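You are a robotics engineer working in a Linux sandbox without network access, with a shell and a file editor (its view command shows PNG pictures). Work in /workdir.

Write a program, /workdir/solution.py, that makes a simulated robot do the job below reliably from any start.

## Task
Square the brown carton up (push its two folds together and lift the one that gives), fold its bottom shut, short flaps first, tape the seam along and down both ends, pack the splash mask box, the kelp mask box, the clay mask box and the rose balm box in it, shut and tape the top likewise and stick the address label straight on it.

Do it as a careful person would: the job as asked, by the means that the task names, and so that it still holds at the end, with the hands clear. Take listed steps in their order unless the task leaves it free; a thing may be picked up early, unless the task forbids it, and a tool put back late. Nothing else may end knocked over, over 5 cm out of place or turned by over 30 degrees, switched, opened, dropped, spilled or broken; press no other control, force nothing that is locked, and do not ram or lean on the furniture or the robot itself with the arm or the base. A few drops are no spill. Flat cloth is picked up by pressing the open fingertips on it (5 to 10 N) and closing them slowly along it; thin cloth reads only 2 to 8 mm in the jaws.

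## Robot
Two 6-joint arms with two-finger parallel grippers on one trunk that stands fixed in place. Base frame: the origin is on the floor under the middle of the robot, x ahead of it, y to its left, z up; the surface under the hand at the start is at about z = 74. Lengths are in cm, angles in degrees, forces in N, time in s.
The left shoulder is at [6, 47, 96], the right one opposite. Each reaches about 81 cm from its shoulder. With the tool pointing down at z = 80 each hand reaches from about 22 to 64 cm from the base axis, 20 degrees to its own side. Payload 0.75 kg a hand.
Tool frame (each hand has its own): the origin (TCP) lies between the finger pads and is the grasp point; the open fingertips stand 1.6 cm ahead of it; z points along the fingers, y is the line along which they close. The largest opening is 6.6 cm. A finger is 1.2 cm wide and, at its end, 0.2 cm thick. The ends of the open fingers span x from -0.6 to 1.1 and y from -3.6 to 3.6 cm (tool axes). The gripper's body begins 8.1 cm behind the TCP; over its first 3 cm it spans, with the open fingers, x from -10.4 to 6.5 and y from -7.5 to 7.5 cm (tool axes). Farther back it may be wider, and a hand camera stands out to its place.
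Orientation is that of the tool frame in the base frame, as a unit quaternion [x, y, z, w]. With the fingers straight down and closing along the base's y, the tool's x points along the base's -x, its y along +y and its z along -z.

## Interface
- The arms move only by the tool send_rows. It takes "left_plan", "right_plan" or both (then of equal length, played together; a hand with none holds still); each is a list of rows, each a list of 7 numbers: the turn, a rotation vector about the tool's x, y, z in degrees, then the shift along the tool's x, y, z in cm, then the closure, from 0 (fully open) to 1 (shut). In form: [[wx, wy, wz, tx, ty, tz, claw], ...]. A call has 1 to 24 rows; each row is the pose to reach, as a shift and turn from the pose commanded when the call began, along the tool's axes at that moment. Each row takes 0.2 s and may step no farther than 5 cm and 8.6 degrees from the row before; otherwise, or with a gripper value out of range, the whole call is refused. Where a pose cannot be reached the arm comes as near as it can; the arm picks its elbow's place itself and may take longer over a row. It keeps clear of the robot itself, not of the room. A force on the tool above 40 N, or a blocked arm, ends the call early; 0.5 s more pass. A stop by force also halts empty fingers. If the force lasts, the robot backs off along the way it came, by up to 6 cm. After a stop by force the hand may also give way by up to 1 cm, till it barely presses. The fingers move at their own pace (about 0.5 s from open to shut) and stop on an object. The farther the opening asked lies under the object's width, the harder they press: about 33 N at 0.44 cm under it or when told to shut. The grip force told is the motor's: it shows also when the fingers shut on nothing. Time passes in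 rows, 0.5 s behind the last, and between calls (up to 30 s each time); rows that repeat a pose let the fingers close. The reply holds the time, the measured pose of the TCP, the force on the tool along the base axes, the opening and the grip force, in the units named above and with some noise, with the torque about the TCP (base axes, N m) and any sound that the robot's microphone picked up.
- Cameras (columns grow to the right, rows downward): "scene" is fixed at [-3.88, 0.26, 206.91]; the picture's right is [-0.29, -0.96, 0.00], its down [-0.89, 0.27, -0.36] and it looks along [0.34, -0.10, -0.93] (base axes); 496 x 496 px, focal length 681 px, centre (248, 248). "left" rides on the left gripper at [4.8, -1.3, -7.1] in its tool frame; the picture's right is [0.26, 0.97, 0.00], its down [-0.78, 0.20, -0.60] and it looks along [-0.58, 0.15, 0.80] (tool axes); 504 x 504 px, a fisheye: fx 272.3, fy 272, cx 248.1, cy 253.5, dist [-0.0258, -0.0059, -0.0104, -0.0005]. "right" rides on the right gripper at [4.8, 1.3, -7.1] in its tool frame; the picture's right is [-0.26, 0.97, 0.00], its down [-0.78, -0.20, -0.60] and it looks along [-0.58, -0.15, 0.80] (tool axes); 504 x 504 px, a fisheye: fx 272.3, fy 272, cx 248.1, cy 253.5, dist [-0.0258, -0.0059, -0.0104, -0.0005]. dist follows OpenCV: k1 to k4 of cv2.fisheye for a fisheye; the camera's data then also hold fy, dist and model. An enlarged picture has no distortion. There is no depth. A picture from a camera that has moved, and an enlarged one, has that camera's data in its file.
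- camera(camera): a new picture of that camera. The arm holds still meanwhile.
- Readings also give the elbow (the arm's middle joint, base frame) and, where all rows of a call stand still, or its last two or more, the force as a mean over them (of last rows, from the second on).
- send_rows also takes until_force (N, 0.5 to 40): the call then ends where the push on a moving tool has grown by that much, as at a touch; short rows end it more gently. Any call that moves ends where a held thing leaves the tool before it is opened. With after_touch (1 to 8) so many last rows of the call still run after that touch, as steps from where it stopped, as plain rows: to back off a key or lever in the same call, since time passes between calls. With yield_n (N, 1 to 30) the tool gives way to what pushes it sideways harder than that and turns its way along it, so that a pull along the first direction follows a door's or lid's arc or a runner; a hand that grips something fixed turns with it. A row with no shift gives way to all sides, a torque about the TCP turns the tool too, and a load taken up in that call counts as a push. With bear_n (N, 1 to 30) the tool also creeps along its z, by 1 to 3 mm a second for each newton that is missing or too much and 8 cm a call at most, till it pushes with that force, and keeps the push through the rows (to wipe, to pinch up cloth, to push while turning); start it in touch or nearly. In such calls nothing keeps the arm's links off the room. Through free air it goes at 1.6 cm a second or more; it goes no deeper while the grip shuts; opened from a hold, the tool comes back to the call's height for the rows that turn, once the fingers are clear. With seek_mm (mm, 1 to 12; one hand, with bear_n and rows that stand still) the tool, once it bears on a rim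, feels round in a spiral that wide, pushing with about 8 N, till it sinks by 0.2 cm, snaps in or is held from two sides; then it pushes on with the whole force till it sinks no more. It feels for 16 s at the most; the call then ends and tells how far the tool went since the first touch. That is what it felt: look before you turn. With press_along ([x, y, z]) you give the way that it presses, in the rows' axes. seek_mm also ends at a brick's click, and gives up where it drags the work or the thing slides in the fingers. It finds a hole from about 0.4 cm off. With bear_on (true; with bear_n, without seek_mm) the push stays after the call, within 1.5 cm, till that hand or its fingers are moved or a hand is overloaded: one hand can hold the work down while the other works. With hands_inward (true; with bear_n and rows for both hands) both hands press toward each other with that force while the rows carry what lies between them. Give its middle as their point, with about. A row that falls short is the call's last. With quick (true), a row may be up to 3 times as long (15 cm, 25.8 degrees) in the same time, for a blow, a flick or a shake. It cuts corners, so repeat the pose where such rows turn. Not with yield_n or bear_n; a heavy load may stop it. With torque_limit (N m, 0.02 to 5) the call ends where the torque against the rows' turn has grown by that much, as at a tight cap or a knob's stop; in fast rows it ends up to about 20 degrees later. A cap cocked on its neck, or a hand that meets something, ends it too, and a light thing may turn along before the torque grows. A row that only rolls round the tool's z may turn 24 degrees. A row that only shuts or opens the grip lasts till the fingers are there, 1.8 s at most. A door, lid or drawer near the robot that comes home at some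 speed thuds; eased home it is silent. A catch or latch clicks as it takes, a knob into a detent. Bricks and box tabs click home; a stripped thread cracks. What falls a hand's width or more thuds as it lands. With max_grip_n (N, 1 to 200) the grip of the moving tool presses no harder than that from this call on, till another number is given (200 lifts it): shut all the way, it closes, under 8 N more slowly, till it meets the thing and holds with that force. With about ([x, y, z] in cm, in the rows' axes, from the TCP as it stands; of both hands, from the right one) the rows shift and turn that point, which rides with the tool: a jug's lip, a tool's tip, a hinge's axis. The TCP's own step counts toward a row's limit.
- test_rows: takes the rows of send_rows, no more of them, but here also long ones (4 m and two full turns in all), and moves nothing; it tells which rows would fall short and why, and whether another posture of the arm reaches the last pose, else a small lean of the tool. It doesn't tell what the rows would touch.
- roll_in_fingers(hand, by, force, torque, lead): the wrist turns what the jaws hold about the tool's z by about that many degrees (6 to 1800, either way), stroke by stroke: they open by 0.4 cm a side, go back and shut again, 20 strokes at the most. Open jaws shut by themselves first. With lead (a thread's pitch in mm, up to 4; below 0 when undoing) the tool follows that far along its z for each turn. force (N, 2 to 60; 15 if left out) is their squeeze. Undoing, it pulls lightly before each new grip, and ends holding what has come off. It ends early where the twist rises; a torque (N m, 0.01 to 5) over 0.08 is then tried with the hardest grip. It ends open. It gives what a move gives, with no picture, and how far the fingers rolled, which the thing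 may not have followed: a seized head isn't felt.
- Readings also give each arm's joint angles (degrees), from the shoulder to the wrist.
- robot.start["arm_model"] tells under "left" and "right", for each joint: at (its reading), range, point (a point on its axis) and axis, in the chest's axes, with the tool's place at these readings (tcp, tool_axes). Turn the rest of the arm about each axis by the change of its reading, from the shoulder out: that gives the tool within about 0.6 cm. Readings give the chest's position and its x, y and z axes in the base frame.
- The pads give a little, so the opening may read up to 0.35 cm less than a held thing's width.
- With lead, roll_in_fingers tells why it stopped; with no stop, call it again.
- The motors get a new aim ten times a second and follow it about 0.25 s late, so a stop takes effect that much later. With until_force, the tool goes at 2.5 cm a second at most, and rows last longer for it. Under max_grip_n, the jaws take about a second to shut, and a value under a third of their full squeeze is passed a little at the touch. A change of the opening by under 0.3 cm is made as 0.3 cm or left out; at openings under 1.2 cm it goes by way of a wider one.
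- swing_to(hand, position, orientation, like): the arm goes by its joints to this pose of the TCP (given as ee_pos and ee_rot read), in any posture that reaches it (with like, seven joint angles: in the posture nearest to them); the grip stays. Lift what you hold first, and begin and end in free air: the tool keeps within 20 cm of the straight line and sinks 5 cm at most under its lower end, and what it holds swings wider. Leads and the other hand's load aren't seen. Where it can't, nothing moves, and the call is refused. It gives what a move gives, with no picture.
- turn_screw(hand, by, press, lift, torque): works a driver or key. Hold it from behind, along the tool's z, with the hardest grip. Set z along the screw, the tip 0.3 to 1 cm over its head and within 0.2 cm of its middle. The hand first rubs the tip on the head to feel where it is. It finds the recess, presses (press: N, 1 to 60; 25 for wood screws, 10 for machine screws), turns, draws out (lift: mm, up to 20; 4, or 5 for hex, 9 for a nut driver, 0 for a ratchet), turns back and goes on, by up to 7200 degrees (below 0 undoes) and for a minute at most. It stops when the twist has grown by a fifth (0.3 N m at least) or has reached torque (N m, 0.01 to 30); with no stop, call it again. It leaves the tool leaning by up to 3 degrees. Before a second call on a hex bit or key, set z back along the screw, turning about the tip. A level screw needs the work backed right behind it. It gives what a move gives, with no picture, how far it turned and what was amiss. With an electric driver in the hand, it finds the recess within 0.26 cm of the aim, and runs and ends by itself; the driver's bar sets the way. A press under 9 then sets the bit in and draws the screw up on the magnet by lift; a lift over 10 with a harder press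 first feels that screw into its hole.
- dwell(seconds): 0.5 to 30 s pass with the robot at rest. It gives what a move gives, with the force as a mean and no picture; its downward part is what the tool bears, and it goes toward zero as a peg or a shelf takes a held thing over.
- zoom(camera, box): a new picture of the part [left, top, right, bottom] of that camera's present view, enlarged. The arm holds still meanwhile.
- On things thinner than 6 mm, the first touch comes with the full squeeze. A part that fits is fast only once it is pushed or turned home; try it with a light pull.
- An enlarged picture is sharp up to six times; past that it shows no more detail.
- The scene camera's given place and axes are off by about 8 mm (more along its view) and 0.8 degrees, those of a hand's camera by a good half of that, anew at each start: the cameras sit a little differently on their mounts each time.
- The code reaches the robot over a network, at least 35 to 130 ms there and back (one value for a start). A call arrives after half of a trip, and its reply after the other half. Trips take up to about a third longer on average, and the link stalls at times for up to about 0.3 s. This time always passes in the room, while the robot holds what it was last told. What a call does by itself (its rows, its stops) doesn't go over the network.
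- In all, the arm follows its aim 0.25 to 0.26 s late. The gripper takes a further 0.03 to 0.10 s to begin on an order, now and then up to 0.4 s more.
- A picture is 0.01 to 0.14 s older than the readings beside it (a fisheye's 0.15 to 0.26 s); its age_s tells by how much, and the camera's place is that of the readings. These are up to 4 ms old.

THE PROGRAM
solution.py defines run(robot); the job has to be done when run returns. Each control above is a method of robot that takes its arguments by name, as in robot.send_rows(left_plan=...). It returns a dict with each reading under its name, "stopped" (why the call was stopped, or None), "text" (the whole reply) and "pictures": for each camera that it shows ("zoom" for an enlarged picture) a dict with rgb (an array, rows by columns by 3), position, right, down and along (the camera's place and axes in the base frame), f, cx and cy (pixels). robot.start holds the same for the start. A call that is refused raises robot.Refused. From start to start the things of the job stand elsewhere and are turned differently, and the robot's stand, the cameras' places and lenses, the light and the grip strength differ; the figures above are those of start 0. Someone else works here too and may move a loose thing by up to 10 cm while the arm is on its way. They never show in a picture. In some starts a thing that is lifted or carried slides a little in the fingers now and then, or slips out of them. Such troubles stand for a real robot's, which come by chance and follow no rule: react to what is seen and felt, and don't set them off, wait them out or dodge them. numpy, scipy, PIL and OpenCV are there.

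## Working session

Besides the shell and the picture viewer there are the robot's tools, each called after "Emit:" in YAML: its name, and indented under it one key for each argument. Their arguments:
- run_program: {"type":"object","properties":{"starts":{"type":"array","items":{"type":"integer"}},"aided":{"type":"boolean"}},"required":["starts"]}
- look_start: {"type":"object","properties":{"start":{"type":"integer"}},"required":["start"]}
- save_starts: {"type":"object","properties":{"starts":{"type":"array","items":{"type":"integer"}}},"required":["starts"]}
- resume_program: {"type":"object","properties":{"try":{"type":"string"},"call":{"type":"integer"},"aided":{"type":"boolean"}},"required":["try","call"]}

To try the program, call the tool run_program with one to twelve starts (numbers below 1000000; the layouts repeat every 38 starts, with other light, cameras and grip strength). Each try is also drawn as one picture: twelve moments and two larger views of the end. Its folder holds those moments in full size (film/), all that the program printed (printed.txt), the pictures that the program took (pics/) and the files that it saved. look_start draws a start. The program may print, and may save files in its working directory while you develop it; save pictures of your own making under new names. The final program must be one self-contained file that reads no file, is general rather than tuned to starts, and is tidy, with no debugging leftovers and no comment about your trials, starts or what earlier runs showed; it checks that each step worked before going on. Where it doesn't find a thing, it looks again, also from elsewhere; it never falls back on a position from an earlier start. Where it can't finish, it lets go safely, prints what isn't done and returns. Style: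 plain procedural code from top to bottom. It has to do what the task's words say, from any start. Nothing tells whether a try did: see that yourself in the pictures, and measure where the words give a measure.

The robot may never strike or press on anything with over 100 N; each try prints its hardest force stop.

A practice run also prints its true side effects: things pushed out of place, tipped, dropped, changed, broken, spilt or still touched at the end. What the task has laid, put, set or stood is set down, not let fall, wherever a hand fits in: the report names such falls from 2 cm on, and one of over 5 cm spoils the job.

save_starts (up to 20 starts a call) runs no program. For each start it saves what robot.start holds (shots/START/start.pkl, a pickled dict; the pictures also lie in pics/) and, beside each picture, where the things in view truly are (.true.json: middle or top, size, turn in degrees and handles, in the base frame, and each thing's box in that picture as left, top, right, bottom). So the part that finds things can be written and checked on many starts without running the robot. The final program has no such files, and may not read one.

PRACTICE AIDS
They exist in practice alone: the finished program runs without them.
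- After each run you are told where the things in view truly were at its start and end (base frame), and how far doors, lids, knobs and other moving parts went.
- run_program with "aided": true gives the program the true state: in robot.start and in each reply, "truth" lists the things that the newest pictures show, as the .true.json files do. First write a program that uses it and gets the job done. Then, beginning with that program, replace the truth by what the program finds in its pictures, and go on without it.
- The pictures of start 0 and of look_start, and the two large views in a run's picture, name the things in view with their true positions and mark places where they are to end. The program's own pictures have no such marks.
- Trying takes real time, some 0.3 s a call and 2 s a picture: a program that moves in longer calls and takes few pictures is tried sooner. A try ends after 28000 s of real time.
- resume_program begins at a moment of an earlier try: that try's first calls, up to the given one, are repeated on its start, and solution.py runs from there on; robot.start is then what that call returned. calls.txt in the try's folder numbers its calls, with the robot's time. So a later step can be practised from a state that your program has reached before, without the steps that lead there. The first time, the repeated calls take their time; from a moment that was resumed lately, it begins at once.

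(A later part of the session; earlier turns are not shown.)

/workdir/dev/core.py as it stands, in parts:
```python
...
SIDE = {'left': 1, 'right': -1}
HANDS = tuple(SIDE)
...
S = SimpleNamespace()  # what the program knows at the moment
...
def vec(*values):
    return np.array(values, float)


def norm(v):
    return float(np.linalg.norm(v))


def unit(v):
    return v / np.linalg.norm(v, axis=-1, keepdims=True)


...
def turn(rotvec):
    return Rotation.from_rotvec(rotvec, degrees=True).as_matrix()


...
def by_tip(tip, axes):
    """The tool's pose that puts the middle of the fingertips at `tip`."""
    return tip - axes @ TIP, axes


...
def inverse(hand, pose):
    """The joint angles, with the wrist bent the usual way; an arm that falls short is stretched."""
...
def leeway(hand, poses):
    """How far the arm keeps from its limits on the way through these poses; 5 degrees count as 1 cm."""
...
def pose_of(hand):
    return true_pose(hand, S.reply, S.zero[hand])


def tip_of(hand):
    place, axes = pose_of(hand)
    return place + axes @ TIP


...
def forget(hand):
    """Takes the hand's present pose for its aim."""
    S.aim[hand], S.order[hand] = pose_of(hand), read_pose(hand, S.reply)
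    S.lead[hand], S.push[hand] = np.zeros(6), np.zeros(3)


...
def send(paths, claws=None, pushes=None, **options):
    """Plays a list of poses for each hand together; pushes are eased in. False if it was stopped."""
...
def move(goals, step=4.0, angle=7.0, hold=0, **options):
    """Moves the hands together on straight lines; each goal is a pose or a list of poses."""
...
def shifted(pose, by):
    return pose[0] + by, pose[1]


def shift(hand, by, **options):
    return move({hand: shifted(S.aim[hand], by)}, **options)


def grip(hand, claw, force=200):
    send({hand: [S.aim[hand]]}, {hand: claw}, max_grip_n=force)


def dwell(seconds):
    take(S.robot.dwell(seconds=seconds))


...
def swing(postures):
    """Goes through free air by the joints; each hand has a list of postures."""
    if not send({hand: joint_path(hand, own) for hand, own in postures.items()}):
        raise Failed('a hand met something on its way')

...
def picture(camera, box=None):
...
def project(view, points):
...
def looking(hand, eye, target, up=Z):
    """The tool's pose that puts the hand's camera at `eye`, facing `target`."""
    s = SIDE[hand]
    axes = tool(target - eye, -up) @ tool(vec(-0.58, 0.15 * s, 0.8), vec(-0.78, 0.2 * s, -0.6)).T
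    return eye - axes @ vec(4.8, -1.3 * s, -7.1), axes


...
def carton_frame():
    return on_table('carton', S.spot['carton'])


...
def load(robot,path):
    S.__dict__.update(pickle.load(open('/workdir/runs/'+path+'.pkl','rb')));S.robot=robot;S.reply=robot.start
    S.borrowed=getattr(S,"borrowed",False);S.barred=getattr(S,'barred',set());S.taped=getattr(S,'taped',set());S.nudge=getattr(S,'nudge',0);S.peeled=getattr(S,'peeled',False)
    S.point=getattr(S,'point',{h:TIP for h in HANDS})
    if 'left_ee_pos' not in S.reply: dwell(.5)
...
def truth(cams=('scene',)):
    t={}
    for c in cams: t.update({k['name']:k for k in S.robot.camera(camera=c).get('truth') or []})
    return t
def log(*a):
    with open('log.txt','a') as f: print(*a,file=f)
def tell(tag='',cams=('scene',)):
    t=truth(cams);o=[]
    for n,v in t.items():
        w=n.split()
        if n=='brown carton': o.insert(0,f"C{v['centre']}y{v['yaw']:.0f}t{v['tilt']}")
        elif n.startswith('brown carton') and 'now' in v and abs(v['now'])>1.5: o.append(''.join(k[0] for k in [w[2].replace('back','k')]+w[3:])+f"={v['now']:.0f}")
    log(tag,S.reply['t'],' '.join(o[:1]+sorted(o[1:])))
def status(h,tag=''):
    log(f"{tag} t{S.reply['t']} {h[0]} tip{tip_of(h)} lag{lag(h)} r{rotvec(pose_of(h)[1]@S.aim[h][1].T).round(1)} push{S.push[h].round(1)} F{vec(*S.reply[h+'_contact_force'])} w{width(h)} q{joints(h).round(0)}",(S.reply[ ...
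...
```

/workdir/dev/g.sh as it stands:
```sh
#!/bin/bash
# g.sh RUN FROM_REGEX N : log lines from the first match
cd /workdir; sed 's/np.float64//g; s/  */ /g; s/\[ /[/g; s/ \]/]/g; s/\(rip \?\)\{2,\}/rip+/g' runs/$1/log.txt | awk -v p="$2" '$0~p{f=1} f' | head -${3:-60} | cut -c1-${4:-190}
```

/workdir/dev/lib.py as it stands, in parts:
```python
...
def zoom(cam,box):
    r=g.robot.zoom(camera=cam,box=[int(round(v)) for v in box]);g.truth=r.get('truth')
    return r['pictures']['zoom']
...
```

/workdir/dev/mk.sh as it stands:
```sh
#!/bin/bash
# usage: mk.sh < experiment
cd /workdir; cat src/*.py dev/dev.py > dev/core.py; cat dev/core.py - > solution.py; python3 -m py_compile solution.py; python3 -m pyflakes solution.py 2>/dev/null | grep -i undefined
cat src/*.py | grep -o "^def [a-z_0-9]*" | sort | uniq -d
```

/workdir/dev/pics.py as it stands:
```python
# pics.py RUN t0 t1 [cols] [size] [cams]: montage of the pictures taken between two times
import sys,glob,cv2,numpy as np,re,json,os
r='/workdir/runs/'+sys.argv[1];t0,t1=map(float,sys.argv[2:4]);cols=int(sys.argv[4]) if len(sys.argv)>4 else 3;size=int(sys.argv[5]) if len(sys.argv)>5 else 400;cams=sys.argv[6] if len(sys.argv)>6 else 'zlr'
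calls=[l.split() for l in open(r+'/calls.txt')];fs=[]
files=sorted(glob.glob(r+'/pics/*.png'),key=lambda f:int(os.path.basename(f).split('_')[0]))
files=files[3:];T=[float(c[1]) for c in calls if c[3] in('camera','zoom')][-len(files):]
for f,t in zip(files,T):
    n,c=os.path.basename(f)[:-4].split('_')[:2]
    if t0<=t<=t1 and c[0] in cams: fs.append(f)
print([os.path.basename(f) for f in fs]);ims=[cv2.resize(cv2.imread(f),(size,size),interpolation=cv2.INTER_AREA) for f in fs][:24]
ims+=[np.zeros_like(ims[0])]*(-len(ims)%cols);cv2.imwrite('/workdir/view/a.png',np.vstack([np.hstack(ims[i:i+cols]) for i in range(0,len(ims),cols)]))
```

```bash
cd /workdir; dev/g.sh 124_start132 . 40 170; python3 dev/pics.py 124_start132 0 9999 4 350 zlr; 
```

```text
 1372.3 C[34.2, -8.6, 79.7]y157t90 ftf=27 ktf=26 kw=90 lbf=90 ltf=84 lw=90 rtf=84 rw=90
 t1372.3 l tip[40.44 3.78 90.04] lag[0. 0. 0.] r[0. 0. 0.] push[0. 0. 0.] F[-1.6 2. 2.6] w0.0 q[55. 21. 98. -24. 26. 55.] stopped in row 1 (right hand):
 t1372.3 r tip[35.48 -6.1 90.45] lag[0. 0. 0.] r[0. 0. 0.] push[0. 0. 0.] F[-0.6 -2.7 4.6] w0.0 q[44. 20. 96. 32. 49. 47.] stopped in row 1 (right hand):
 1373.8 C[34.5, -8.5, 79.7]y158t90 ftf=14 ktf=19 kw=90 lbf=90 ltf=82 lw=90 rtf=82 rw=90
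 t1373.8 l tip[40.64 4.59 90.26] lag[0.21 0.1 -0.03] r[-0.6 0.2 -0.1] push[0. 0. 0.] F[1.8 -4.5 0.1] w0.0 q[54. 20. 100. -22. 25. 53.] 
 t1373.8 r tip[35.12 -7.17 90.44] lag[-0.06 0.16 0.22] r[-0.1 -0.1 -0.3] push[0. 0. 0.] F[2.6 1.1 -0.7] w0.0 q[44. 18. 99. 33. 48. 46.] 
 1375.2 C[34.8, -8.2, 79.7]y160t90 ftf=4 ktf=17 kw=90 lbf=90 ltf=82 lw=90 rtf=82 rw=90
 t1375.2 l tip[40.66 5.1 90.32] lag[0.61 0.5 0.12] r[-0.5 0.3 -0.4] push[0. 0. 0.] F[0.9 -4.6 -0.2] w0.0 q[54. 19. 101. -20. 24. 51.] 
 t1375.2 r tip[34.62 -7.9 90.75] lag[0.03 -0.03 0.11] r[0. -0.1 -0.2] push[0. 0. 0.] F[1.9 1.8 -0.2] w0.0 q[43. 17. 101. 33. 48. 46.] 
 1376.7 C[35.6, -7.8, 79.7]y163t90 ftf=4 ktf=15 kw=90 lbf=90 ltf=82 lw=90 rtf=82 rw=90
 t1376.7 l tip[40.85 5.92 90.38] lag[0.83 0.6 0.26] r[-0.5 0.5 -0.5] push[0. 0. 0.] F[1.3 -4.5 -1.4] w0.0 q[53. 18. 102. -19. 23. 49.] 
 t1376.7 r tip[34.18 -8.78 90.92] lag[0.06 -0.05 0.13] r[-0. -0.2 -0.2] push[0. 0. 0.] F[2.9 2.3 -0.8] w0.0 q[43. 15. 103. 33. 47. 45.] 
 1378.5 C[37.7, -6.5, 79.7]y168t90 fbf=90 ftf=4 ktf=10 kw=90 lbf=90 ltf=82 lw=90 rtf=82 rw=90
 t1378.5 l tip[41.78 7.94 90.46] lag[0.73 0.39 0.38] r[-0.3 0.6 -0.3] push[0. 0. 0.] F[0.5 -3.5 -1.4] w0.0 q[50. 17. 104. -16. 22. 44.] 
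 t1378.5 r tip[33.34 -10.64 91.19] lag[0.08 -0.01 0.06] r[-0.1 -0.2 -0.2] push[0. 0. 0.] F[2. 2.9 -0.6] w0.0 q[42. 12. 107. 34. 47. 43.] 
 1380.1 C[38.8, -4.6, 79.7]y169t90 fbf=90 ftf=4 kbf=90 ktf=10 kw=90 lbf=90 ltf=82 lw=90 rtf=82 rw=90
 t1380.1 l tip[42.74 9.9 90.45] lag[0.59 0.26 0.59] r[0.1 0.5 -0.4] push[0. 0. 0.] F[1.3 -3.3 -4.2] w0.0 q[47. 15. 106. -12. 22. 38.] 
 t1380.1 r tip[32.53 -12.46 91.43] lag[0.06 -0.02 0.02] r[-0.1 -0.3 -0.2] push[0. 0. 0.] F[1.6 2.2 -0.3] w0.0 q[40. 9. 111. 35. 47. 41.] 
 1381.8 C[37.6, -3.1, 79.8]y163t89 fbf=90 ftf=4 kbf=90 ktf=12 kw=90 lbf=90 ltf=82 lw=90 rtf=82 rw=90
 t1381.8 l tip[42.82 10.74 90.67] lag[1.33 1.24 0.57] r[-0.1 0.4 -2.] push[0. 0. 0.] F[1.3 -6.9 -5.9] w0.0 q[45. 14. 107. -7. 21. 31.] 
 t1381.8 r tip[31.64 -14.31 91.63] lag[0.13 0.01 0.02] r[0.5 -0.1 0.1] push[0. 0. 0.] F[2.4 1.2 -0.1] w0.0 q[39. 5. 115. 36. 47. 38.] 
 1381.8 C[37.6, -3.1, 79.8]y163t89 fbf=90 ftf=4 kbf=90 ktf=12 kw=90 lbf=90 ltf=82 lw=90 rtf=82 rw=90
 t1381.8 l tip[42.82 10.74 90.67] lag[1.33 1.24 0.57] r[-0.1 0.4 -2.] push[0. 0. 0.] F[1.3 -6.9 -5.9] w0.0 q[45. 14. 107. -7. 21. 31.] 
 t1381.8 r tip[31.64 -14.31 91.63] lag[0.13 0.01 0.02] r[0.5 -0.1 0.1] push[0. 0. 0.] F[2.4 1.2 -0.1] w0.0 q[39. 5. 115. 36. 47. 38.] 
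['977_zoom.png', '980_left.png', '981_zoom.png', '982_right.png', '983_zoom.png', '986_left.png', '987_zoom.png', '988_right.png', '989_zoom.png', '992_left.png', '993_zoom.png', '994_right.png', '995_zoom.png', '1003_left.png', '1004_zoom.png', '1005_right.png', '1006_zoom.png']
```

View /workdir/view/a.png

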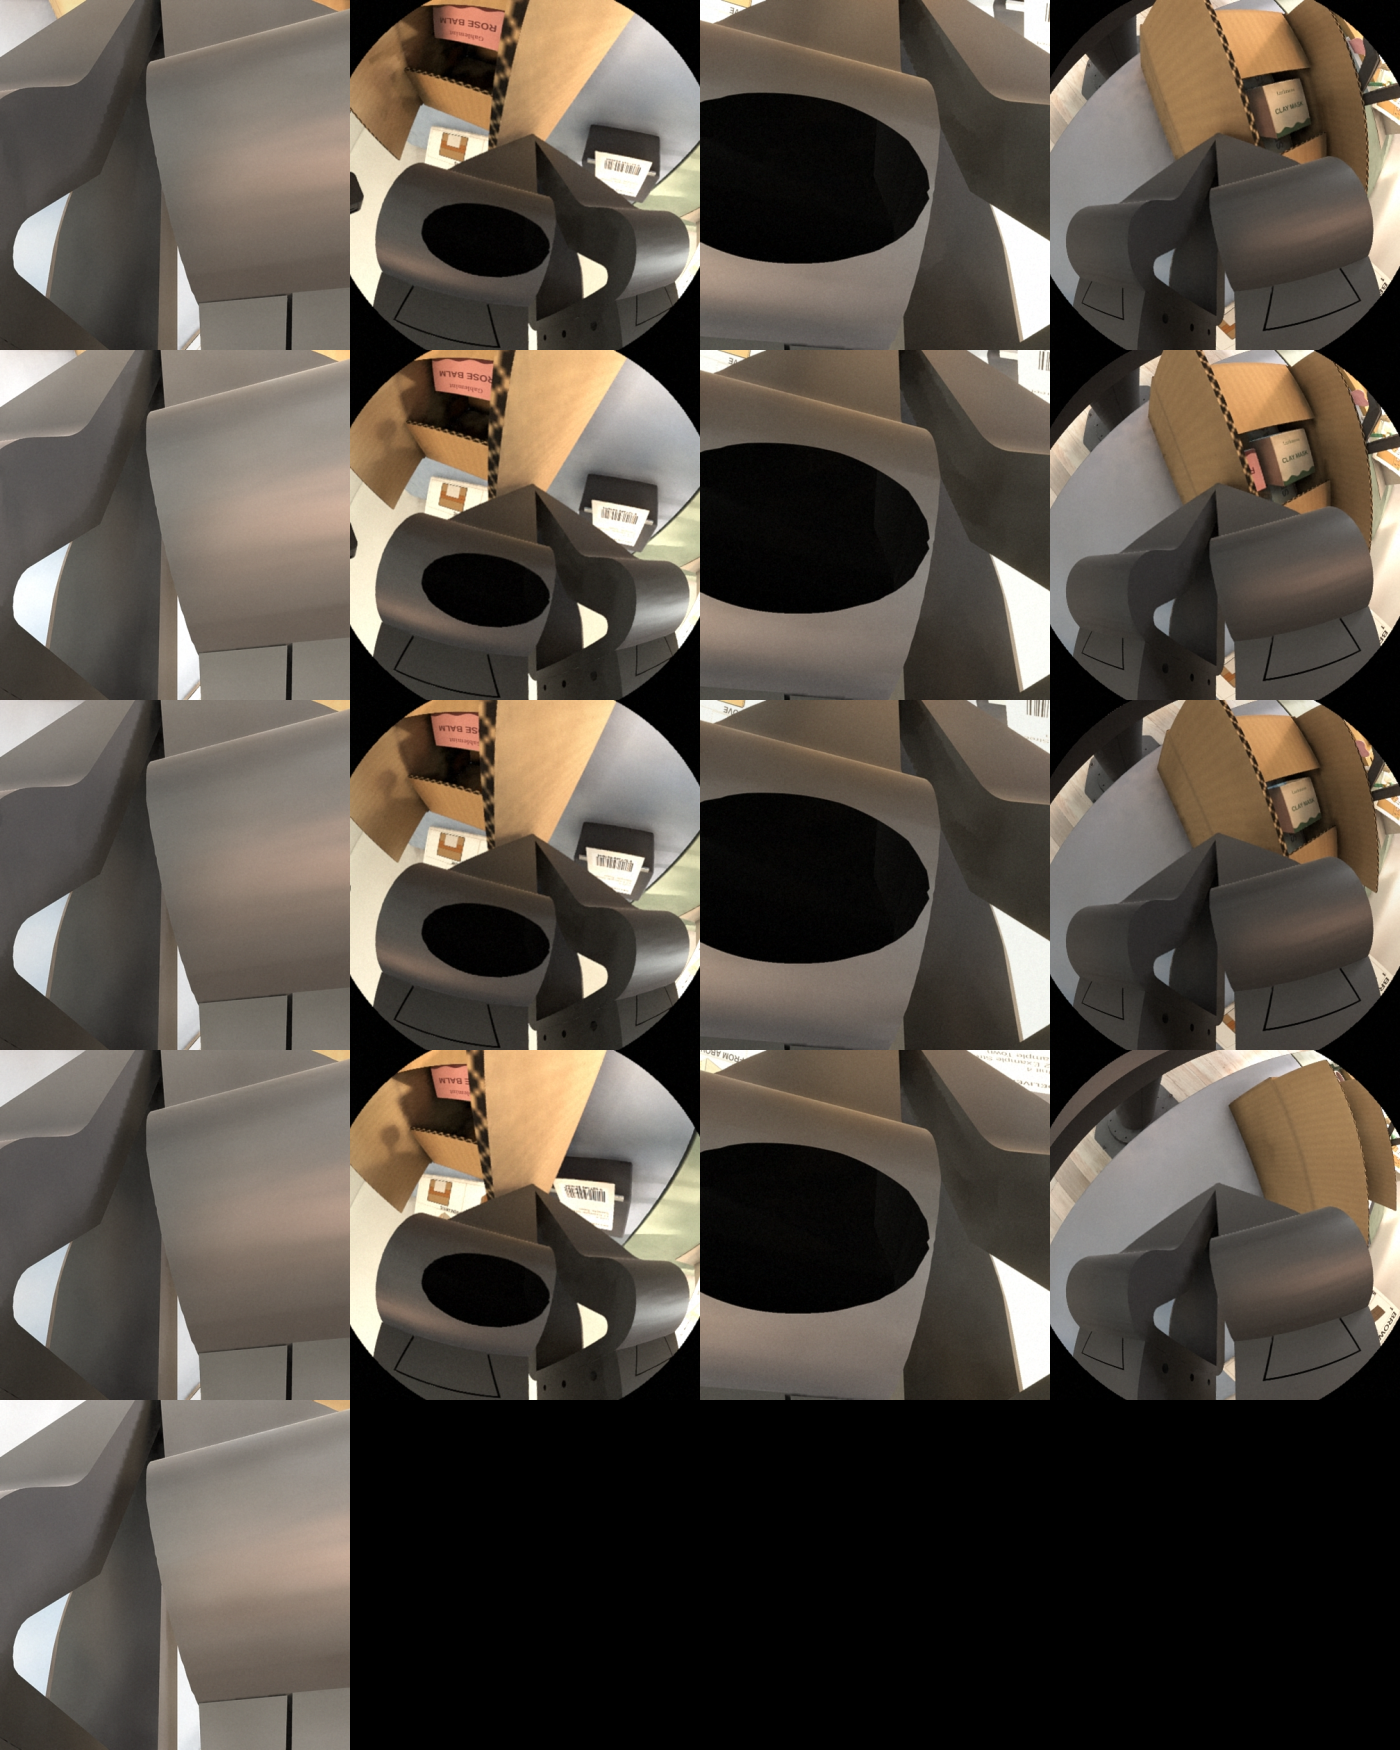

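```bash
cd /workdir; dev/mk.sh <<'E'
def run(robot):
    load(robot,'123_start132/s6')
    for h in HANDS: forget(h)
    S.claw={'left':1,'right':1}
    fr=carton_frame()
    send({hand: [S.aim[hand]] * 2 for hand in HANDS}, {hand: 0.8 for hand in HANDS})
    tell(); status('left'); status('right'); robot.camera(camera='left')
    for k in range(4):
        move({h: shifted(S.aim[h], fr[1]@vec(0,SIDE[h]*1.5,0.2)) for h in HANDS},step=1.5)
        tell(); status('left'); robot.camera(camera='left')
E
```

```text
(no output)
```

Emit:
resume_program:
  try: "123_start132"
  call: 914
  aided: true

```text
start 132: the program ran to its end; ended at 1378 s after 15 calls; force stops 1, the hardest at 40 N; side effects: order carton back top is still touched; picture: runs/125_start132/film.png
truly, at the start (base frame, cm): brown carton middle [40.1, -18.0, 74.2], turned -100.0 degrees; splash mask box middle [45.4, -1.0, 76.3], turned -10.0 degrees; brown carton inside top [35.2, -17.2, 81.8], turned -100.0 degrees; kelp mask box middle [59.5, -3.3, 75.8], turned -114.0 degrees; clay mask box middle [46.2, 9.9, 76.3], turned 40.0 degrees; rose balm box middle [30.5, 14.3, 75.6], turned -66.0 degrees; address label middle [57.6, 13.0, 81.5], turned -79.0 degrees; brown carton left bottom flap middle [31.9, -13.0, 74.8], turned to 0.0 degrees (shut 90.0, open 0.0); brown carton left wall middle [40.7, -14.6, 74.8], turned to 2.0 degrees (shut 90.0, open 0.0); brown carton front bottom flap middle [30.9, -16.4, 74.2], turned to 0.0 degrees (shut 90.0, open 0.0); brown carton back wall middle [37.5, -32.8, 75.1], turned to 178.0 degrees (shut 90.0, open 0.0); brown carton back bottom flap middle [28.2, -31.1, 75.1], turned to 0.0 degrees (shut 90.0, open 0.0);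 label feeder middle [60.1, 13.5, 77.7], turned -79.0 degrees; brown carton left top flap middle [49.6, -16.1, 74.8], turned to 0.0 degrees (shut 90.0, open 0.0); brown carton front top flap middle [49.3, -19.7, 74.2], turned to 0.0 degrees (shut 90.0, open 0.0); brown carton back top flap middle [46.7, -34.4, 75.1], turned to 0.0 degrees (shut 90.0, open 0.0)
truly, at the end (base frame, cm): brown carton middle [37.6, -5.8, 79.7], turned 166.0 degrees; splash mask box middle [40.6, 6.4, 77.1], turned 169.0 degrees; kelp mask box middle [38.9, -1.4, 76.5], turned 166.0 degrees; clay mask box middle [40.5, 5.9, 81.7], turned 77.0 degrees; rose balm box middle [39.2, -1.3, 79.9], turned -104.0 degrees; address label middle [57.6, 13.0, 81.5], turned -79.0 degrees; brown carton back top flap middle [41.0, 8.3, 89.0], turned to 12.2 degrees (shut 90.0, open 0.0); brown carton front top flap middle [37.6, -5.5, 89.1], turned to 4.4 degrees (shut 90.0, open 0.0); brown carton back wall middle [41.2, 9.1, 79.7], turned to 90.1 degrees (shut 90.0, open 0.0); brown carton right top flap middle [32.2, 3.4, 85.5], turned to 81.8 degrees (shut 90.0, open 0.0); brown carton left top flap middle [46.6, -0.1, 85.5], turned to 81.8 degrees (shut 90.0, open 0.0); brown carton back bottom flap middle [40.3, 5.4, 74.2], turned to 90.0 degrees (shut 90.0, open 0.0); brown carton right wall middle [28.5, 4.3, 79.7], turned to 89.9 degrees (shut 90.0, open 0.0); brown carton left bottom flap middle [46.5, -0.1, 74.5], turned to 89.7 degrees (shut 90.0, open 0.0); brown carton front bottom flap middle [38.5, -2.1, 74.2], turned to 90.0 degrees (shut 90.0, open 0.0); label feeder middle [60.1, 13.5, 77.7], turned -79.0 degrees
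truly, parts that move: brown carton left bottom flap turns from 90 (shut) to 0 (open) degrees: 0 at the start, 0 to 89.7 on the way, 89.7 at the end; brown carton left wall turns from 90 (shut) to 0 (open) degrees: 2 at the start, 2 to 89.9 on the way, 89.9 at the end; brown carton front bottom flap turns from 90 (shut) to 0 (open) degrees: 0 at the start, 0 to 90 on the way, 90 at the end; brown carton back wall turns from 90 (shut) to 0 (open) degrees: 178 at the start, 90.1 to 178 on the way, 90.1 at the end; brown carton back bottom flap turns from 90 (shut) to 0 (open) degrees: 0 at the start, 0 to 90 on the way, 90 at the end; brown carton left top flap turns from 90 (shut) to 0 (open) degrees: 0 at the start, 0 to 84 on the way, 81.8 at the end; brown carton front top flap turns from 90 (shut) to 0 (open) degrees: 0 at the start, 0 to 27.1 on the way, 4.4 at the end; brown carton back top flap turns from 90 (shut) to 0 (open) degrees: 0 at the start, 0 to 26 on the way, 12.2 at the end
```

```bash
cd /workdir; dev/g.sh 125_start132 . 40 170; python3 dev/pics.py 125_start132 0 9999 3 450 zlr; 
```

```text
 1373.9 C[34.6, -8.3, 79.7]y156t90 ftf=27 ktf=25 kw=90 lbf=90 ltf=84 lw=90 rtf=84 rw=90
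 t1373.9 l tip[41.32 4.72 89.95] lag[-0.88 -0.94 0.09] r[0.5 0.1 1.2] push[0. 0. 0.] F[1.1 2.1 1.] w1.24 q[54. 21. 98. -23. 26. 55.] 
 t1373.9 r tip[35.54 -6.42 90.24] lag[-0.06 0.32 0.21] r[-0.4 0.1 -0.1] push[0. 0. 0.] F[0.6 -2.6 0.4] w1.27 q[44. 20. 96. 32. 49. 47.] 
 1374.9 C[34.6, -8.0, 79.7]y157t90 ftf=12 ktf=21 kw=90 lbf=90 ltf=82 lw=90 rtf=82 rw=90
 t1374.9 l tip[41.21 5.39 90.05] lag[-0.15 -0.25 0.19] r[-0.3 0.3 0.6] push[0. 0. 0.] F[3.5 -3.1 -0.6] w1.3 q[53. 20. 100. -22. 24. 53.] 
 1376.0 C[35.0, -7.7, 79.7]y160t90 ftf=4 ktf=18 kw=90 lbf=90 ltf=82 lw=90 rtf=82 rw=90
 t1376.0 l tip[41.2 6.24 90.1] lag[0.48 0.28 0.33] r[-0.3 0.5 -0.1] push[0. 0. 0.] F[1.5 -3.4 -0.7] w1.33 q[52. 19. 102. -19. 23. 49.] 
 1377.1 C[36.3, -6.9, 79.7]y163t90 ftf=4 ktf=15 kw=90 lbf=90 ltf=82 lw=90 rtf=82 rw=90
 t1377.1 l tip[41.65 7.55 90.19] lag[0.64 0.33 0.45] r[-0.1 0.6 -0.3] push[0. 0. 0.] F[1.2 -4.7 -1.9] w1.3 q[50. 17. 104. -17. 23. 45.] 
 1378.2 C[37.6, -5.8, 79.7]y166t90 fbf=90 ftf=4 kbf=90 ktf=12 kw=90 lbf=90 ltf=82 rtf=82 rw=90
 t1378.2 l tip[42.27 9.08 90.23] lag[0.65 0.17 0.61] r[0. 0.7 -0.3] push[0. 0. 0.] F[1.5 -4. -2.5] w1.3 q[48. 16. 105. -14. 22. 41.] 
['980_left.png', '983_left.png', '986_left.png', '989_left.png']
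```

```bash
cd /workdir; python3 - <<'E'
import cv2,glob,numpy as np
fs=sorted(glob.glob('/workdir/runs/125_start132/pics/*left.png'));print(fs)
ims=[cv2.resize(cv2.imread(f)[90:290,150:350],None,fx=3,fy=3,interpolation=cv2.INTER_CUBIC) for f in (fs[0],fs[-1])]
cv2.imwrite('/workdir/view/a.png',np.hstack(ims))
E
```

```text
['/workdir/runs/125_start132/pics/977_left.png', '/workdir/runs/125_start132/pics/980_left.png', '/workdir/runs/125_start132/pics/983_left.png', '/workdir/runs/125_start132/pics/986_left.png', '/workdir/runs/125_start132/pics/989_left.png']
```

View /workdir/view/a.png

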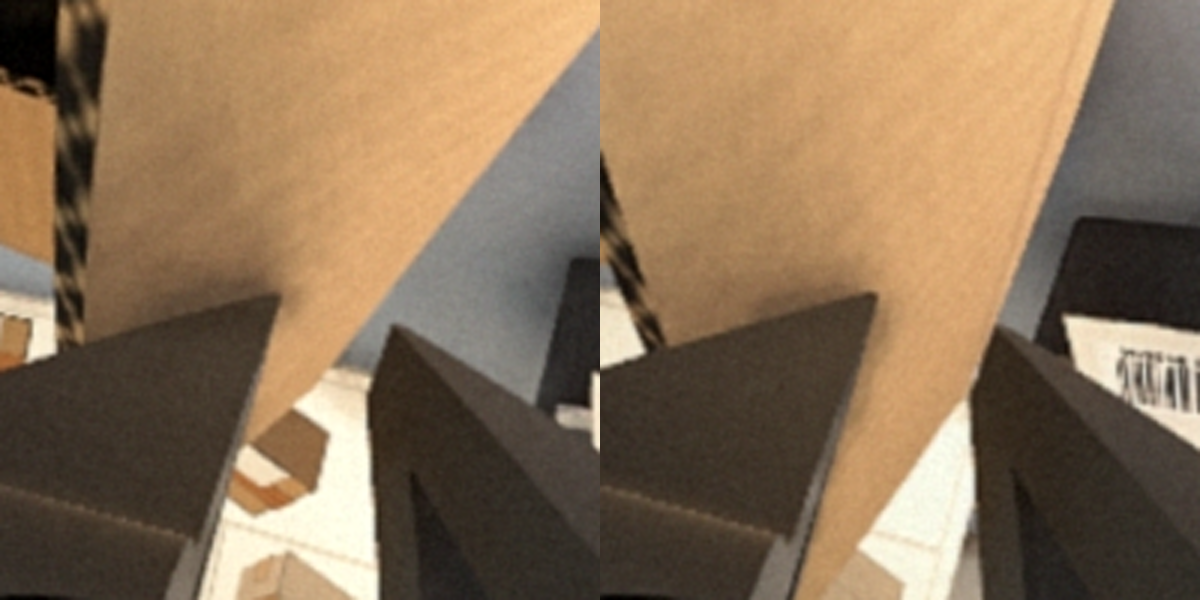

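```bash
cd /workdir; dev/mk.sh <<'E'
def run(robot):
    load(robot,'123_start132/s6')
    for h in HANDS: forget(h)
    S.claw={'left':1,'right':1}
    fr=carton_frame()
    move({h: shifted(S.aim[h], fr[1]@vec(0,SIDE[h]*2,0.2)) for h in HANDS},step=1.5)
    shift('right',vec(-3,-7,6))
    grip('right',0)
    t=tip_of('left')+2*Z
    for off in (vec(-8,-18,7),vec(-19,-7,7)):
        p=looking('right',t+off,t,unit(off*vec(1,1,0)))
        log(leeway('right',[p]))
        swing({'right':[inverse('right',p)]}); dwell(.5)
        v=picture('right'); c=project(v,t[None])[0]
        robot.zoom(camera='right',box=[int(c[0]-90),int(c[1]-90),int(c[0]+90),int(c[1]+90)])
    tell()
E
```

```text
(no output)
```

Emit:
resume_program:
  try: "123_start132"
  call: 914
  aided: true

```text
start 132: the program ran to its end; ended at 1384 s after 12 calls; force stops 1, the hardest at 40 N; side effects: order carton back top is still touched; picture: runs/126_start132/film.png
truly, at the start (base frame, cm): brown carton middle [40.1, -18.0, 74.2], turned -100.0 degrees; splash mask box middle [45.4, -1.0, 76.3], turned -10.0 degrees; brown carton inside top [35.2, -17.2, 81.8], turned -100.0 degrees; kelp mask box middle [59.5, -3.3, 75.8], turned -114.0 degrees; clay mask box middle [46.2, 9.9, 76.3], turned 40.0 degrees; rose balm box middle [30.5, 14.3, 75.6], turned -66.0 degrees; address label middle [57.6, 13.0, 81.5], turned -79.0 degrees; brown carton left bottom flap middle [31.9, -13.0, 74.8], turned to 0.0 degrees (shut 90.0, open 0.0); brown carton left wall middle [40.7, -14.6, 74.8], turned to 2.0 degrees (shut 90.0, open 0.0); brown carton front bottom flap middle [30.9, -16.4, 74.2], turned to 0.0 degrees (shut 90.0, open 0.0); brown carton back wall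 middle [37.5, -32.8, 75.1], turned to 178.0 degrees (shut 90.0, open 0.0); brown carton back bottom flap middle [28.2, -31.1, 75.1], turned to 0.0 degrees (shut 90.0, open 0.0); label feeder middle [60.1, 13.5, 77.7], turned -79.0 degrees; brown carton left top flap middle [49.6, -16.1, 74.8], turned to 0.0 degrees (shut 90.0, open 0.0); brown carton front top flap middle [49.3, -19.7, 74.2], turned to 0.0 degrees (shut 90.0, open 0.0); brown carton back top flap middle [46.7, -34.4, 75.1], turned to 0.0 degrees (shut 90.0, open 0.0)
truly, at the end (base frame, cm): brown carton middle [34.9, -8.2, 79.7], turned 160.0 degrees; splash mask box middle [39.3, 3.6, 77.1], turned 163.0 degrees; kelp mask box middle [36.7, -3.9, 76.5], turned 160.0 degrees; clay mask box middle [39.1, 3.2, 81.7], turned 71.0 degrees; rose balm box middle [37.0, -3.9, 79.9], turned -110.0 degrees; address label middle [57.6, 13.0, 81.5], turned -79.0 degrees; brown carton back top flap middle [39.7, 5.3, 89.0], turned to 16.8 degrees (shut 90.0, open 0.0); brown carton right top flap middle [30.6, 1.6, 85.5], turned to 81.8 degrees (shut 90.0, open 0.0); brown carton left top flap middle [44.5, -3.4, 85.5], turned to 81.8 degrees (shut 90.0, open 0.0); brown carton back wall middle [40.1, 6.3, 79.7], turned to 90.1 degrees (shut 90.0, open 0.0); brown carton front top flap middle [35.0, -7.9, 89.1], turned to 4.4 degrees (shut 90.0, open 0.0); brown carton right wall middle [27.0, 2.8, 79.7], turned to 89.9 degrees (shut 90.0, open 0.0); brown carton left wall middle [48.1, -4.7, 79.7], turned to 89.9 degrees (shut 90.0, open 0.0); brown carton left bottom flap middle [44.5, -3.4, 74.5], turned to 89.7 degrees (shut 90.0, open 0.0); brown carton front bottom flap middle [36.2, -4.6, 74.2],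 turned to 90.0 degrees (shut 90.0, open 0.0); label feeder middle [60.1, 13.5, 77.7], turned -79.0 degrees
truly, parts that move: brown carton left bottom flap turns from 90 (shut) to 0 (open) degrees: 0 at the start, 0 to 89.7 on the way, 89.7 at the end; brown carton left wall turns from 90 (shut) to 0 (open) degrees: 2 at the start, 2 to 89.9 on the way, 89.9 at the end; brown carton front bottom flap turns from 90 (shut) to 0 (open) degrees: 0 at the start, 0 to 90 on the way, 90 at the end; brown carton back wall turns from 90 (shut) to 0 (open) degrees: 178 at the start, 90.1 to 178 on the way, 90.1 at the end; brown carton back bottom flap turns from 90 (shut) to 0 (open) degrees: 0 at the start, 0 to 0 on the way, 0 at the end; brown carton left top flap turns from 90 (shut) to 0 (open) degrees: 0 at the start, 0 to 83.8 on the way, 81.8 at the end; brown carton front top flap turns from 90 (shut) to 0 (open) degrees: 0 at the start, 0 to 27.1 on the way, 4.4 at the end; brown carton back top flap turns from 90 (shut) to 0 (open) degrees: 0 at the start, 0 to 26 on the way, 16.8 at the end
```

```bash
cd /workdir; dev/g.sh 126_start132 . 40 170; python3 - <<'E'
import cv2,glob,numpy as np
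fs=sorted(glob.glob('/workdir/runs/126_start132/pics/*zoom.png'));print(fs)
cv2.imwrite('/workdir/view/a.png',np.hstack([cv2.resize(cv2.imread(f),(700,700)) for f in fs]))
E
```

```text
4.915173675812378
8.833014623885914
 1384.2 C[34.9, -8.2, 79.7]y160t90 fbf=90 ftf=4 ktf=17 kw=90 lbf=90 ltf=82 lw=90 rtf=82 rw=90
['/workdir/runs/126_start132/pics/981_zoom.png', '/workdir/runs/126_start132/pics/985_zoom.png']
```

View /workdir/view/a.png

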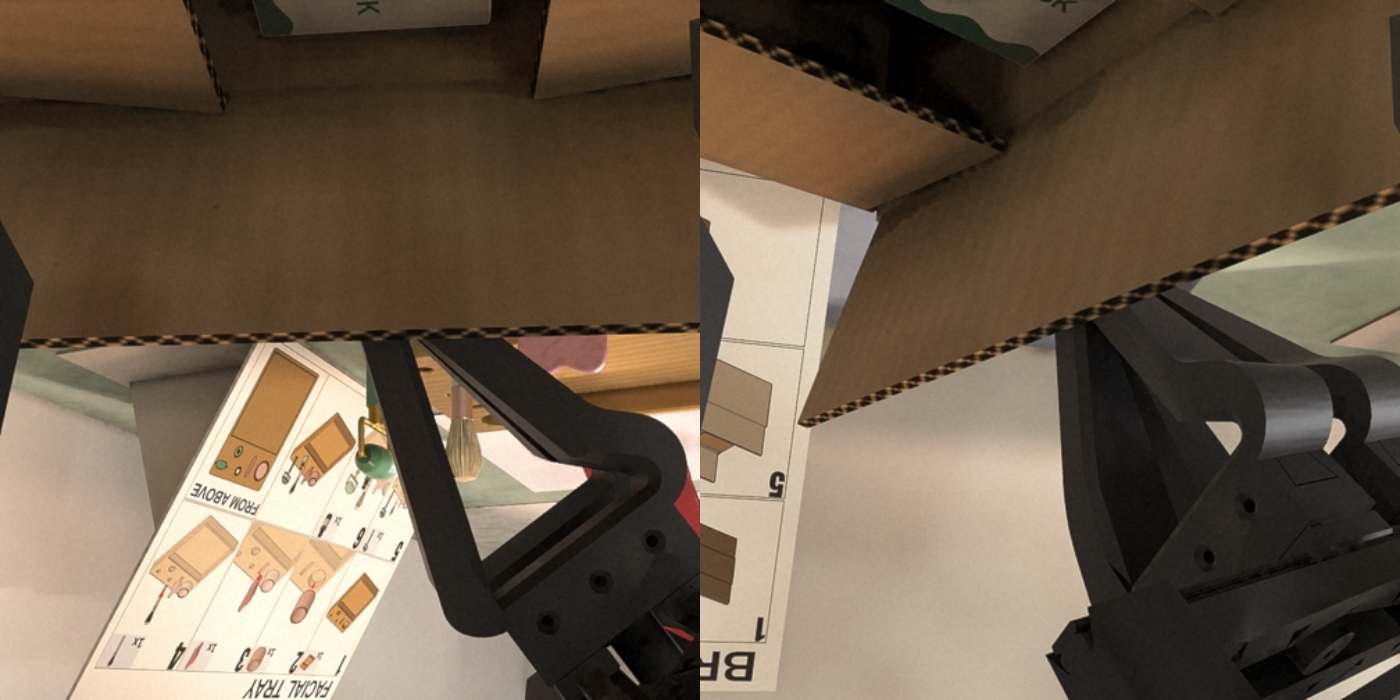

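```bash
cd /workdir; dev/mk.sh <<'E'
def run(robot):
    load(robot,'123_start132/s6')
    for h in HANDS: forget(h)
    S.claw={'left':1,'right':1}
    fr=carton_frame()
    shift('right',vec(-3,-9,6))
    tip,axes=tip_of('left'),pose_of('left')[1]
    n=fr[1][:,1]
    for name,R,by in (('roll+',turn(25*axes[:,2]),0*Z),('roll-',turn(-25*axes[:,2]),0*Z),('tilt',turn(20*n),0*Z),('flare',turn(14*fr[1][:,0]),0*Z),('up',np.eye(3),3*Z)):
        p=by_tip(tip+by,R@axes)
        log(name,leeway('left',[p]))
        move({'left':p},step=1); tell(); status('left')
        move({'left':shifted(p,3.5*n)},step=1); tell(); status('left')
        t=truth()
        if t['brown carton back top flap']['now']<6: break
        move({'left':[p,by_tip(tip,axes)]},step=1)
E
```

```text
(no output)
```

Emit:
resume_program:
  try: "123_start132"
  call: 914
  aided: true

```text
start 132: the program ran to its end; ended at 1382 s after 12 calls; force stops 1, the hardest at 40 N; side effects: order carton back top is still touched; order splash does not stay where it was left; order rose does not stay where it was left; order carton does not stay where it was left; order kelp does not stay where it was left; order clay does not stay where it was left; picture: runs/127_start132/film.png
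truly, at the start (base frame, cm): brown carton middle [40.1, -18.0, 74.2], turned -100.0 degrees; splash mask box middle [45.4, -1.0, 76.3], turned -10.0 degrees; brown carton inside top [35.2, -17.2, 81.8], turned -100.0 degrees; kelp mask box middle [59.5, -3.3, 75.8], turned -114.0 degrees; clay mask box middle [46.2, 9.9, 76.3], turned 40.0 degrees; rose balm box middle [30.5, 14.3, 75.6], turned -66.0 degrees; address label middle [57.6, 13.0, 81.5], turned -79.0 degrees; brown carton left bottom flap middle [31.9, -13.0, 74.8], turned to 0.0 degrees (shut 90.0, open 0.0); brown carton left wall middle [40.7, -14.6, 74.8], turned to 2.0 degrees (shut 90.0, open 0.0); brown carton front bottom flap middle [30.9, -16.4, 74.2], turned to 0.0 degrees (shut 90.0, open 0.0); brown carton back wall middle [37.5, -32.8, 75.1], turned to 178.0 degrees (shut 90.0, open 0.0); brown carton back bottom flap middle [28.2, -31.1, 75.1], turned to 0.0 degrees (shut 90.0, open 0.0); label feeder middle [60.1, 13.5, 77.7], turned -79.0 degrees; brown carton left top flap middle [49.6, -16.1, 74.8], turned to 0.0 degrees (shut 90.0, open 0.0); brown carton front top flap middle [49.3, -19.7, 74.2], turned to 0.0 degrees (shut 90.0, open 0.0); brown carton back top flap middle [46.7, -34.4, 75.1], turned to 0.0 degrees (shut 90.0, open 0.0)
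truly, at the end (base frame, cm): brown carton middle [42.4, -10.2, 80.0], turned -171.0 degrees; splash mask box middle [40.5, 2.2, 77.3], turned -169.0 degrees; kelp mask box middle [41.9, -5.6, 76.8], turned -171.0 degrees; clay mask box middle [40.6, 1.8, 82.0], turned 100.0 degrees; rose balm box middle [42.2, -5.5, 80.2], turned -81.0 degrees; address label middle [57.6, 13.0, 81.5], turned -79.0 degrees; brown carton back top flap middle [40.2, 5.3, 89.4], turned to -4.7 degrees (shut 90.0, open 0.0); brown carton back wall middle [40.0, 5.0, 80.0], turned to 90.1 degrees (shut 90.0, open 0.0); brown carton right top flap middle [34.1, -3.7, 85.9], turned to 81.8 degrees (shut 90.0, open 0.0); brown carton left top flap middle [48.7, -1.4, 85.5], turned to 81.8 degrees (shut 90.0, open 0.0); brown carton front top flap middle [42.6, -9.9, 89.4], turned to 4.3 degrees (shut 90.0, open 0.0); brown carton right wall middle [30.2, -4.3, 80.3], turned to 89.9 degrees (shut 90.0, open 0.0); brown carton left wall middle [52.3, -0.8, 79.7], turned to 89.9 degrees (shut 90.0, open 0.0); brown carton left bottom flap middle [48.4, -1.5, 74.6], turned to 89.7 degrees (shut 90.0, open 0.0); label feeder middle [60.1, 13.5, 77.7], turned -79.0 degrees; small pink bowl middle [33.2, 36.7, 75.8], turned -90.0 degrees
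truly, parts that move: brown carton left bottom flap turns from 90 (shut) to 0 (open) degrees: 0 at the start, 0 to 89.7 on the way, 89.7 at the end; brown carton left wall turns from 90 (shut) to 0 (open) degrees: 2 at the start, 2 to 89.9 on the way, 89.9 at the end; brown carton front bottom flap turns from 90 (shut) to 0 (open) degrees: 0 at the start, 0 to 90 on the way, 90 at the end; brown carton back wall turns from 90 (shut) to 0 (open) degrees: 178 at the start, 90.1 to 178 on the way, 90.1 at the end; brown carton back bottom flap turns from 90 (shut) to 0 (open) degrees: 0 at the start, 0 to 90 on the way, 90 at the end; brown carton left top flap turns from 90 (shut) to 0 (open) degrees: 0 at the start, 0 to 83.8 on the way, 81.8 at the end; brown carton front top flap turns from 90 (shut) to 0 (open) degrees: 0 at the start, 0 to 27.1 on the way, 4.3 at the end; brown carton back top flap turns from 90 (shut) to 0 (open) degrees: 0 at the start, -4.7 to 26 on the way, -4.7 at the end
```

```bash
cd /workdir; dev/g.sh 127_start132 . 40 170
```

```text
roll+ 2.7378962555615702
 1375.0 C[34.2, -8.6, 79.7]y157t90 ftf=4 ktf=23 kw=90 lbf=90 ltf=83 lw=90 rtf=83 rw=90
 t1375.0 l tip[40.38 3.74 90.21] lag[0.05 0.04 -0.15] r[-0.4 0. 0.2] push[0. 0. 0.] F[1.6 0.8 2.] w0.0 q[55. 21. 98. -24. 26. 31.] 
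 1376.4 C[34.2, -6.1, 79.7]y153t90 fbf=90 ftf=4 kbf=90 ktf=21 kw=90 lbf=90 ltf=82 lw=90 rtf=82 rw=90
 t1376.4 l tip[41.23 6.17 90.29] lag[0.64 0.8 -0.23] r[-0.6 -0.5 -1.2] push[0. 0. 0.] F[1.3 -4.7 -0.8] w0.0 q[52. 18. 103. -20. 22. 24.] 
roll- 2.686801964202105
 1380.0 C[41.5, -13.6, 81.3]y-171t95 fbf=90 ftf=4 kw=90 lbf=90 ltf=82 lw=90 rtf=82 rw=90
 t1380.0 l tip[40.17 3.01 90.64] lag[0.26 0.77 -0.58] r[-0.6 -1.6 -2.4] push[0. 0. 0.] F[1.5 -3.9 4.2] w0.0 q[56. 21. 98. -24. 24. 79.] 
 1381.4 C[42.4, -10.2, 80.0]y-171t90 ftf=4 ktf=-5 kw=90 lbf=90 ltf=82 lw=90 rtf=82 rw=90
 t1381.4 l tip[41.19 5.96 90.7] lag[0.68 1.01 -0.65] r[-0.5 -1.1 -2.2] push[0. 0. 0.] F[0.8 -4.3 0.9] w0.0 q[52. 18. 103. -19. 22. 72.] 
```

```bash
cd /workdir; dev/mk.sh <<'E'
def run(robot):
    load(robot,'123_start132/s6')
    for h in HANDS: forget(h)
    S.claw={'left':1,'right':1}
    fr=carton_frame()
    shift('right',vec(-3,-9,6))
    tip,axes=tip_of('left'),pose_of('left')[1]
    n=fr[1][:,1]
    for name,R,by,claw in (('open',np.eye(3),3.3*axes[:,1]*np.sign(axes[:,1]@n),0),('up',np.eye(3),3*Z,1),('tilt',turn(20*n),0*Z,1),('flare',turn(14*fr[1][:,0]),0*Z,1)):
        p=by_tip(tip+by,R@axes)
        log(name,leeway('left',[p]))
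        move({'left':p},step=1.2,claws={'left':claw}); tell(); status('left')
        a=vec(*truth()['brown carton back wall']['centre'])
        move({'left':shifted(p,3.5*n)},step=1); tell(); status('left')
        if norm(vec(*truth()['brown carton back wall']['centre'])-a)<0.6: break
        move({'left':p},step=1);move({'left':by_tip(tip,axes)},step=1.2,claws={'left':1})
E
```

```text
(no output)
```

Emit:
resume_program:
  try: "123_start132"
  call: 914
  aided: true

```text
start 132: the program ran to its end; ended at 1394 s after 33 calls; force stops 1, the hardest at 40 N; side effects: order carton back top is still touched; picture: runs/128_start132/film.png
truly, at the start (base frame, cm): brown carton middle [40.1, -18.0, 74.2], turned -100.0 degrees; splash mask box middle [45.4, -1.0, 76.3], turned -10.0 degrees; brown carton inside top [35.2, -17.2, 81.8], turned -100.0 degrees; kelp mask box middle [59.5, -3.3, 75.8], turned -114.0 degrees; clay mask box middle [46.2, 9.9, 76.3], turned 40.0 degrees; rose balm box middle [30.5, 14.3, 75.6], turned -66.0 degrees; address label middle [57.6, 13.0, 81.5], turned -79.0 degrees; brown carton left bottom flap middle [31.9, -13.0, 74.8], turned to 0.0 degrees (shut 90.0, open 0.0); brown carton left wall middle [40.7, -14.6, 74.8], turned to 2.0 degrees (shut 90.0, open 0.0); brown carton front bottom flap middle [30.9, -16.4, 74.2], turned to 0.0 degrees (shut 90.0, open 0.0); brown carton back wall middle [37.5, -32.8, 75.1], turned to 178.0 degrees (shut 90.0, open 0.0); brown carton back bottom flap middle [28.2, -31.1, 75.1], turned to 0.0 degrees (shut 90.0, open 0.0); label feeder middle [60.1, 13.5, 77.7], turned -79.0 degrees; brown carton left top flap middle [49.6, -16.1, 74.8], turned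 to 0.0 degrees (shut 90.0, open 0.0); brown carton front top flap middle [49.3, -19.7, 74.2], turned to 0.0 degrees (shut 90.0, open 0.0); brown carton back top flap middle [46.7, -34.4, 75.1], turned to 0.0 degrees (shut 90.0, open 0.0)
truly, at the end (base frame, cm): brown carton middle [38.2, -9.7, 79.7], turned 173.0 degrees; splash mask box middle [39.8, 2.7, 77.1], turned 175.0 degrees; kelp mask box middle [39.0, -5.2, 76.5], turned 173.0 degrees; clay mask box middle [39.7, 2.3, 81.7], turned 84.0 degrees; rose balm box middle [39.3, -5.1, 79.9], turned -97.0 degrees; address label middle [57.6, 13.0, 81.5], turned -79.0 degrees; brown carton back top flap middle [39.9, 4.2, 88.9], turned to 19.9 degrees (shut 90.0, open 0.0); brown carton right top flap middle [31.8, -1.2, 85.5], turned to 81.9 degrees (shut 90.0, open 0.0); brown carton left top flap middle [46.5, -3.0, 85.5], turned to 81.9 degrees (shut 90.0, open 0.0); brown carton back wall middle [40.0, 5.5, 79.7], turned to 90.1 degrees (shut 90.0, open 0.0); brown carton front top flap middle [38.3, -9.5, 89.1], turned to 4.2 degrees (shut 90.0, open 0.0); brown carton right wall middle [28.0, -0.8, 79.7], turned to 89.9 degrees (shut 90.0, open 0.0); brown carton left wall middle [50.2, -3.4, 79.7], turned to 89.9 degrees (shut 90.0, open 0.0); brown carton left bottom flap middle [46.4, -3.0, 74.5], turned to 89.7 degrees (shut 90.0, open 0.0); label feeder middle [60.1, 13.5, 77.7], turned -79.0 degrees; small pink bowl middle [33.2, 36.7, 75.8], turned -90.0 degrees
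truly, parts that move: brown carton left bottom flap turns from 90 (shut) to 0 (open) degrees: 0 at the start, 0 to 89.7 on the way, 89.7 at the end; brown carton left wall turns from 90 (shut) to 0 (open) degrees: 2 at the start, 2 to 89.9 on the way, 89.9 at the end; brown carton front bottom flap turns from 90 (shut) to 0 (open) degrees: 0 at the start, 0 to 90 on the way, 90 at the end; brown carton back wall turns from 90 (shut) to 0 (open) degrees: 178 at the start, 90.1 to 178 on the way, 90.1 at the end; brown carton back bottom flap turns from 90 (shut) to 0 (open) degrees: 0 at the start, 0 to 0 on the way, 0 at the end; brown carton left top flap turns from 90 (shut) to 0 (open) degrees: 0 at the start, 0 to 83.8 on the way, 81.9 at the end; brown carton front top flap turns from 90 (shut) to 0 (open) degrees: 0 at the start, 0 to 27.1 on the way, 4.2 at the end; brown carton back top flap turns from 90 (shut) to 0 (open) degrees: 0 at the start, 0 to 26 on the way, 19.9 at the end
```

```bash
cd /workdir; dev/g.sh 128_start132 . 40 170
```

```text
open 1.944926832788127
 1374.7 C[34.5, -10.7, 79.7]y163t90 fbf=90 ftf=4 ktf=15 kw=90 lbf=90 ltf=82 lw=90 rtf=82 rw=90
 t1374.7 l tip[41.03 6.09 89.56] lag[0.62 0.67 -0.24] r[-0.9 0.2 -0.5] push[0. 0. 0.] F[0.9 -3.9 2.2] w6.6 q[52. 19. 103. -20. 21. 50.] 
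 1376.2 C[37.2, -8.5, 79.7]y169t90 fbf=90 ftf=4 ktf=9 kw=90 lbf=90 ltf=82 lw=90 rtf=82 rw=90
 t1376.2 l tip[42.4 9.11 89.64] lag[0.69 0.84 -0.32] r[-1. -0.1 -0.5] push[0. 0. 0.] F[1.4 -5.4 0.8] w6.6 q[48. 17. 107. -15. 19. 42.] 
up 3.6340146037836982
 1380.0 C[36.6, -9.8, 79.7]y170t84 ftf=4 ktf=5 kw=90 lbf=90 ltf=82 lw=90 rtf=82 rw=90
 t1380.0 l tip[40.08 4.08 91.89] lag[0.36 -0.3 1.17] r[1. 0.6 -0.2] push[0. 0. 0.] F[0.8 -0.3 -5.7] w0.0 q[55. 19. 97. -20. 30. 51.] 
 1381.4 C[37.6, -6.7, 79.7]y168t83 ftf=4 ktf=4 kw=90 lbf=90 ltf=82 lw=90 rtf=82 rw=90
 t1381.4 l tip[41.42 7.01 92.12] lag[0.45 -0.04 0.94] r[0.8 0.6 -0.6] push[0. 0. 0.] F[1.6 -3.8 -3.9] w0.0 q[51. 16. 101. -16. 27. 45.] 
tilt 8.244318298639683
 1385.2 C[36.2, -10.1, 79.7]y167t90 ftf=4 ktf=17 kw=90 lbf=90 ltf=82 lw=90 rtf=82 rw=90
 t1385.2 l tip[40.38 3.7 90.12] lag[0.05 0.08 -0.06] r[-0.2 -0.4 -0.4] push[0. 0. 0.] F[-3.7 3.6 2.4] w0.0 q[51. 29. 79. 1. 53. 34.] 
 1386.7 C[37.0, -8.2, 79.8]y168t90 fbf=90 ftf=4 ktf=12 kw=90 lbf=90 ltf=82 lw=90 rtf=82 rw=90
 t1386.7 l tip[41.12 6.11 90.22] lag[0.76 0.86 -0.16] r[-0.8 0.2 -1.] push[0. 0. 0.] F[1.1 -5.8 1.3] w0.0 q[48. 26. 83. 3. 51. 30.] 
flare 5.519918960665537
 1390.5 C[37.2, -9.5, 79.7]y170t89 ftf=4 ktf=22 kw=90 lbf=90 ltf=82 lw=90 rtf=82 rw=90
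 t1390.5 l tip[40.5 3.88 90.47] lag[-0.06 -0.1 -0.41] r[-1.3 0.1 0.8] push[0. 0. 0.] F[-0.8 4.6 6.1] w0.0 q[60. 24. 92. -36. 39. 62.] 
 1392.0 C[37.9, -7.4, 79.7]y170t90 ftf=4 ktf=21 kw=90 lbf=90 ltf=82 lw=90 rtf=82 rw=90
 t1392.0 l tip[41.17 6.16 90.28] lag[0.7 0.81 -0.22] r[-1. -0.2 -1.1] push[0. 0. 0.] F[0.2 -4.7 0.6] w0.0 q[57. 21. 97. -36. 35. 59.] 
```

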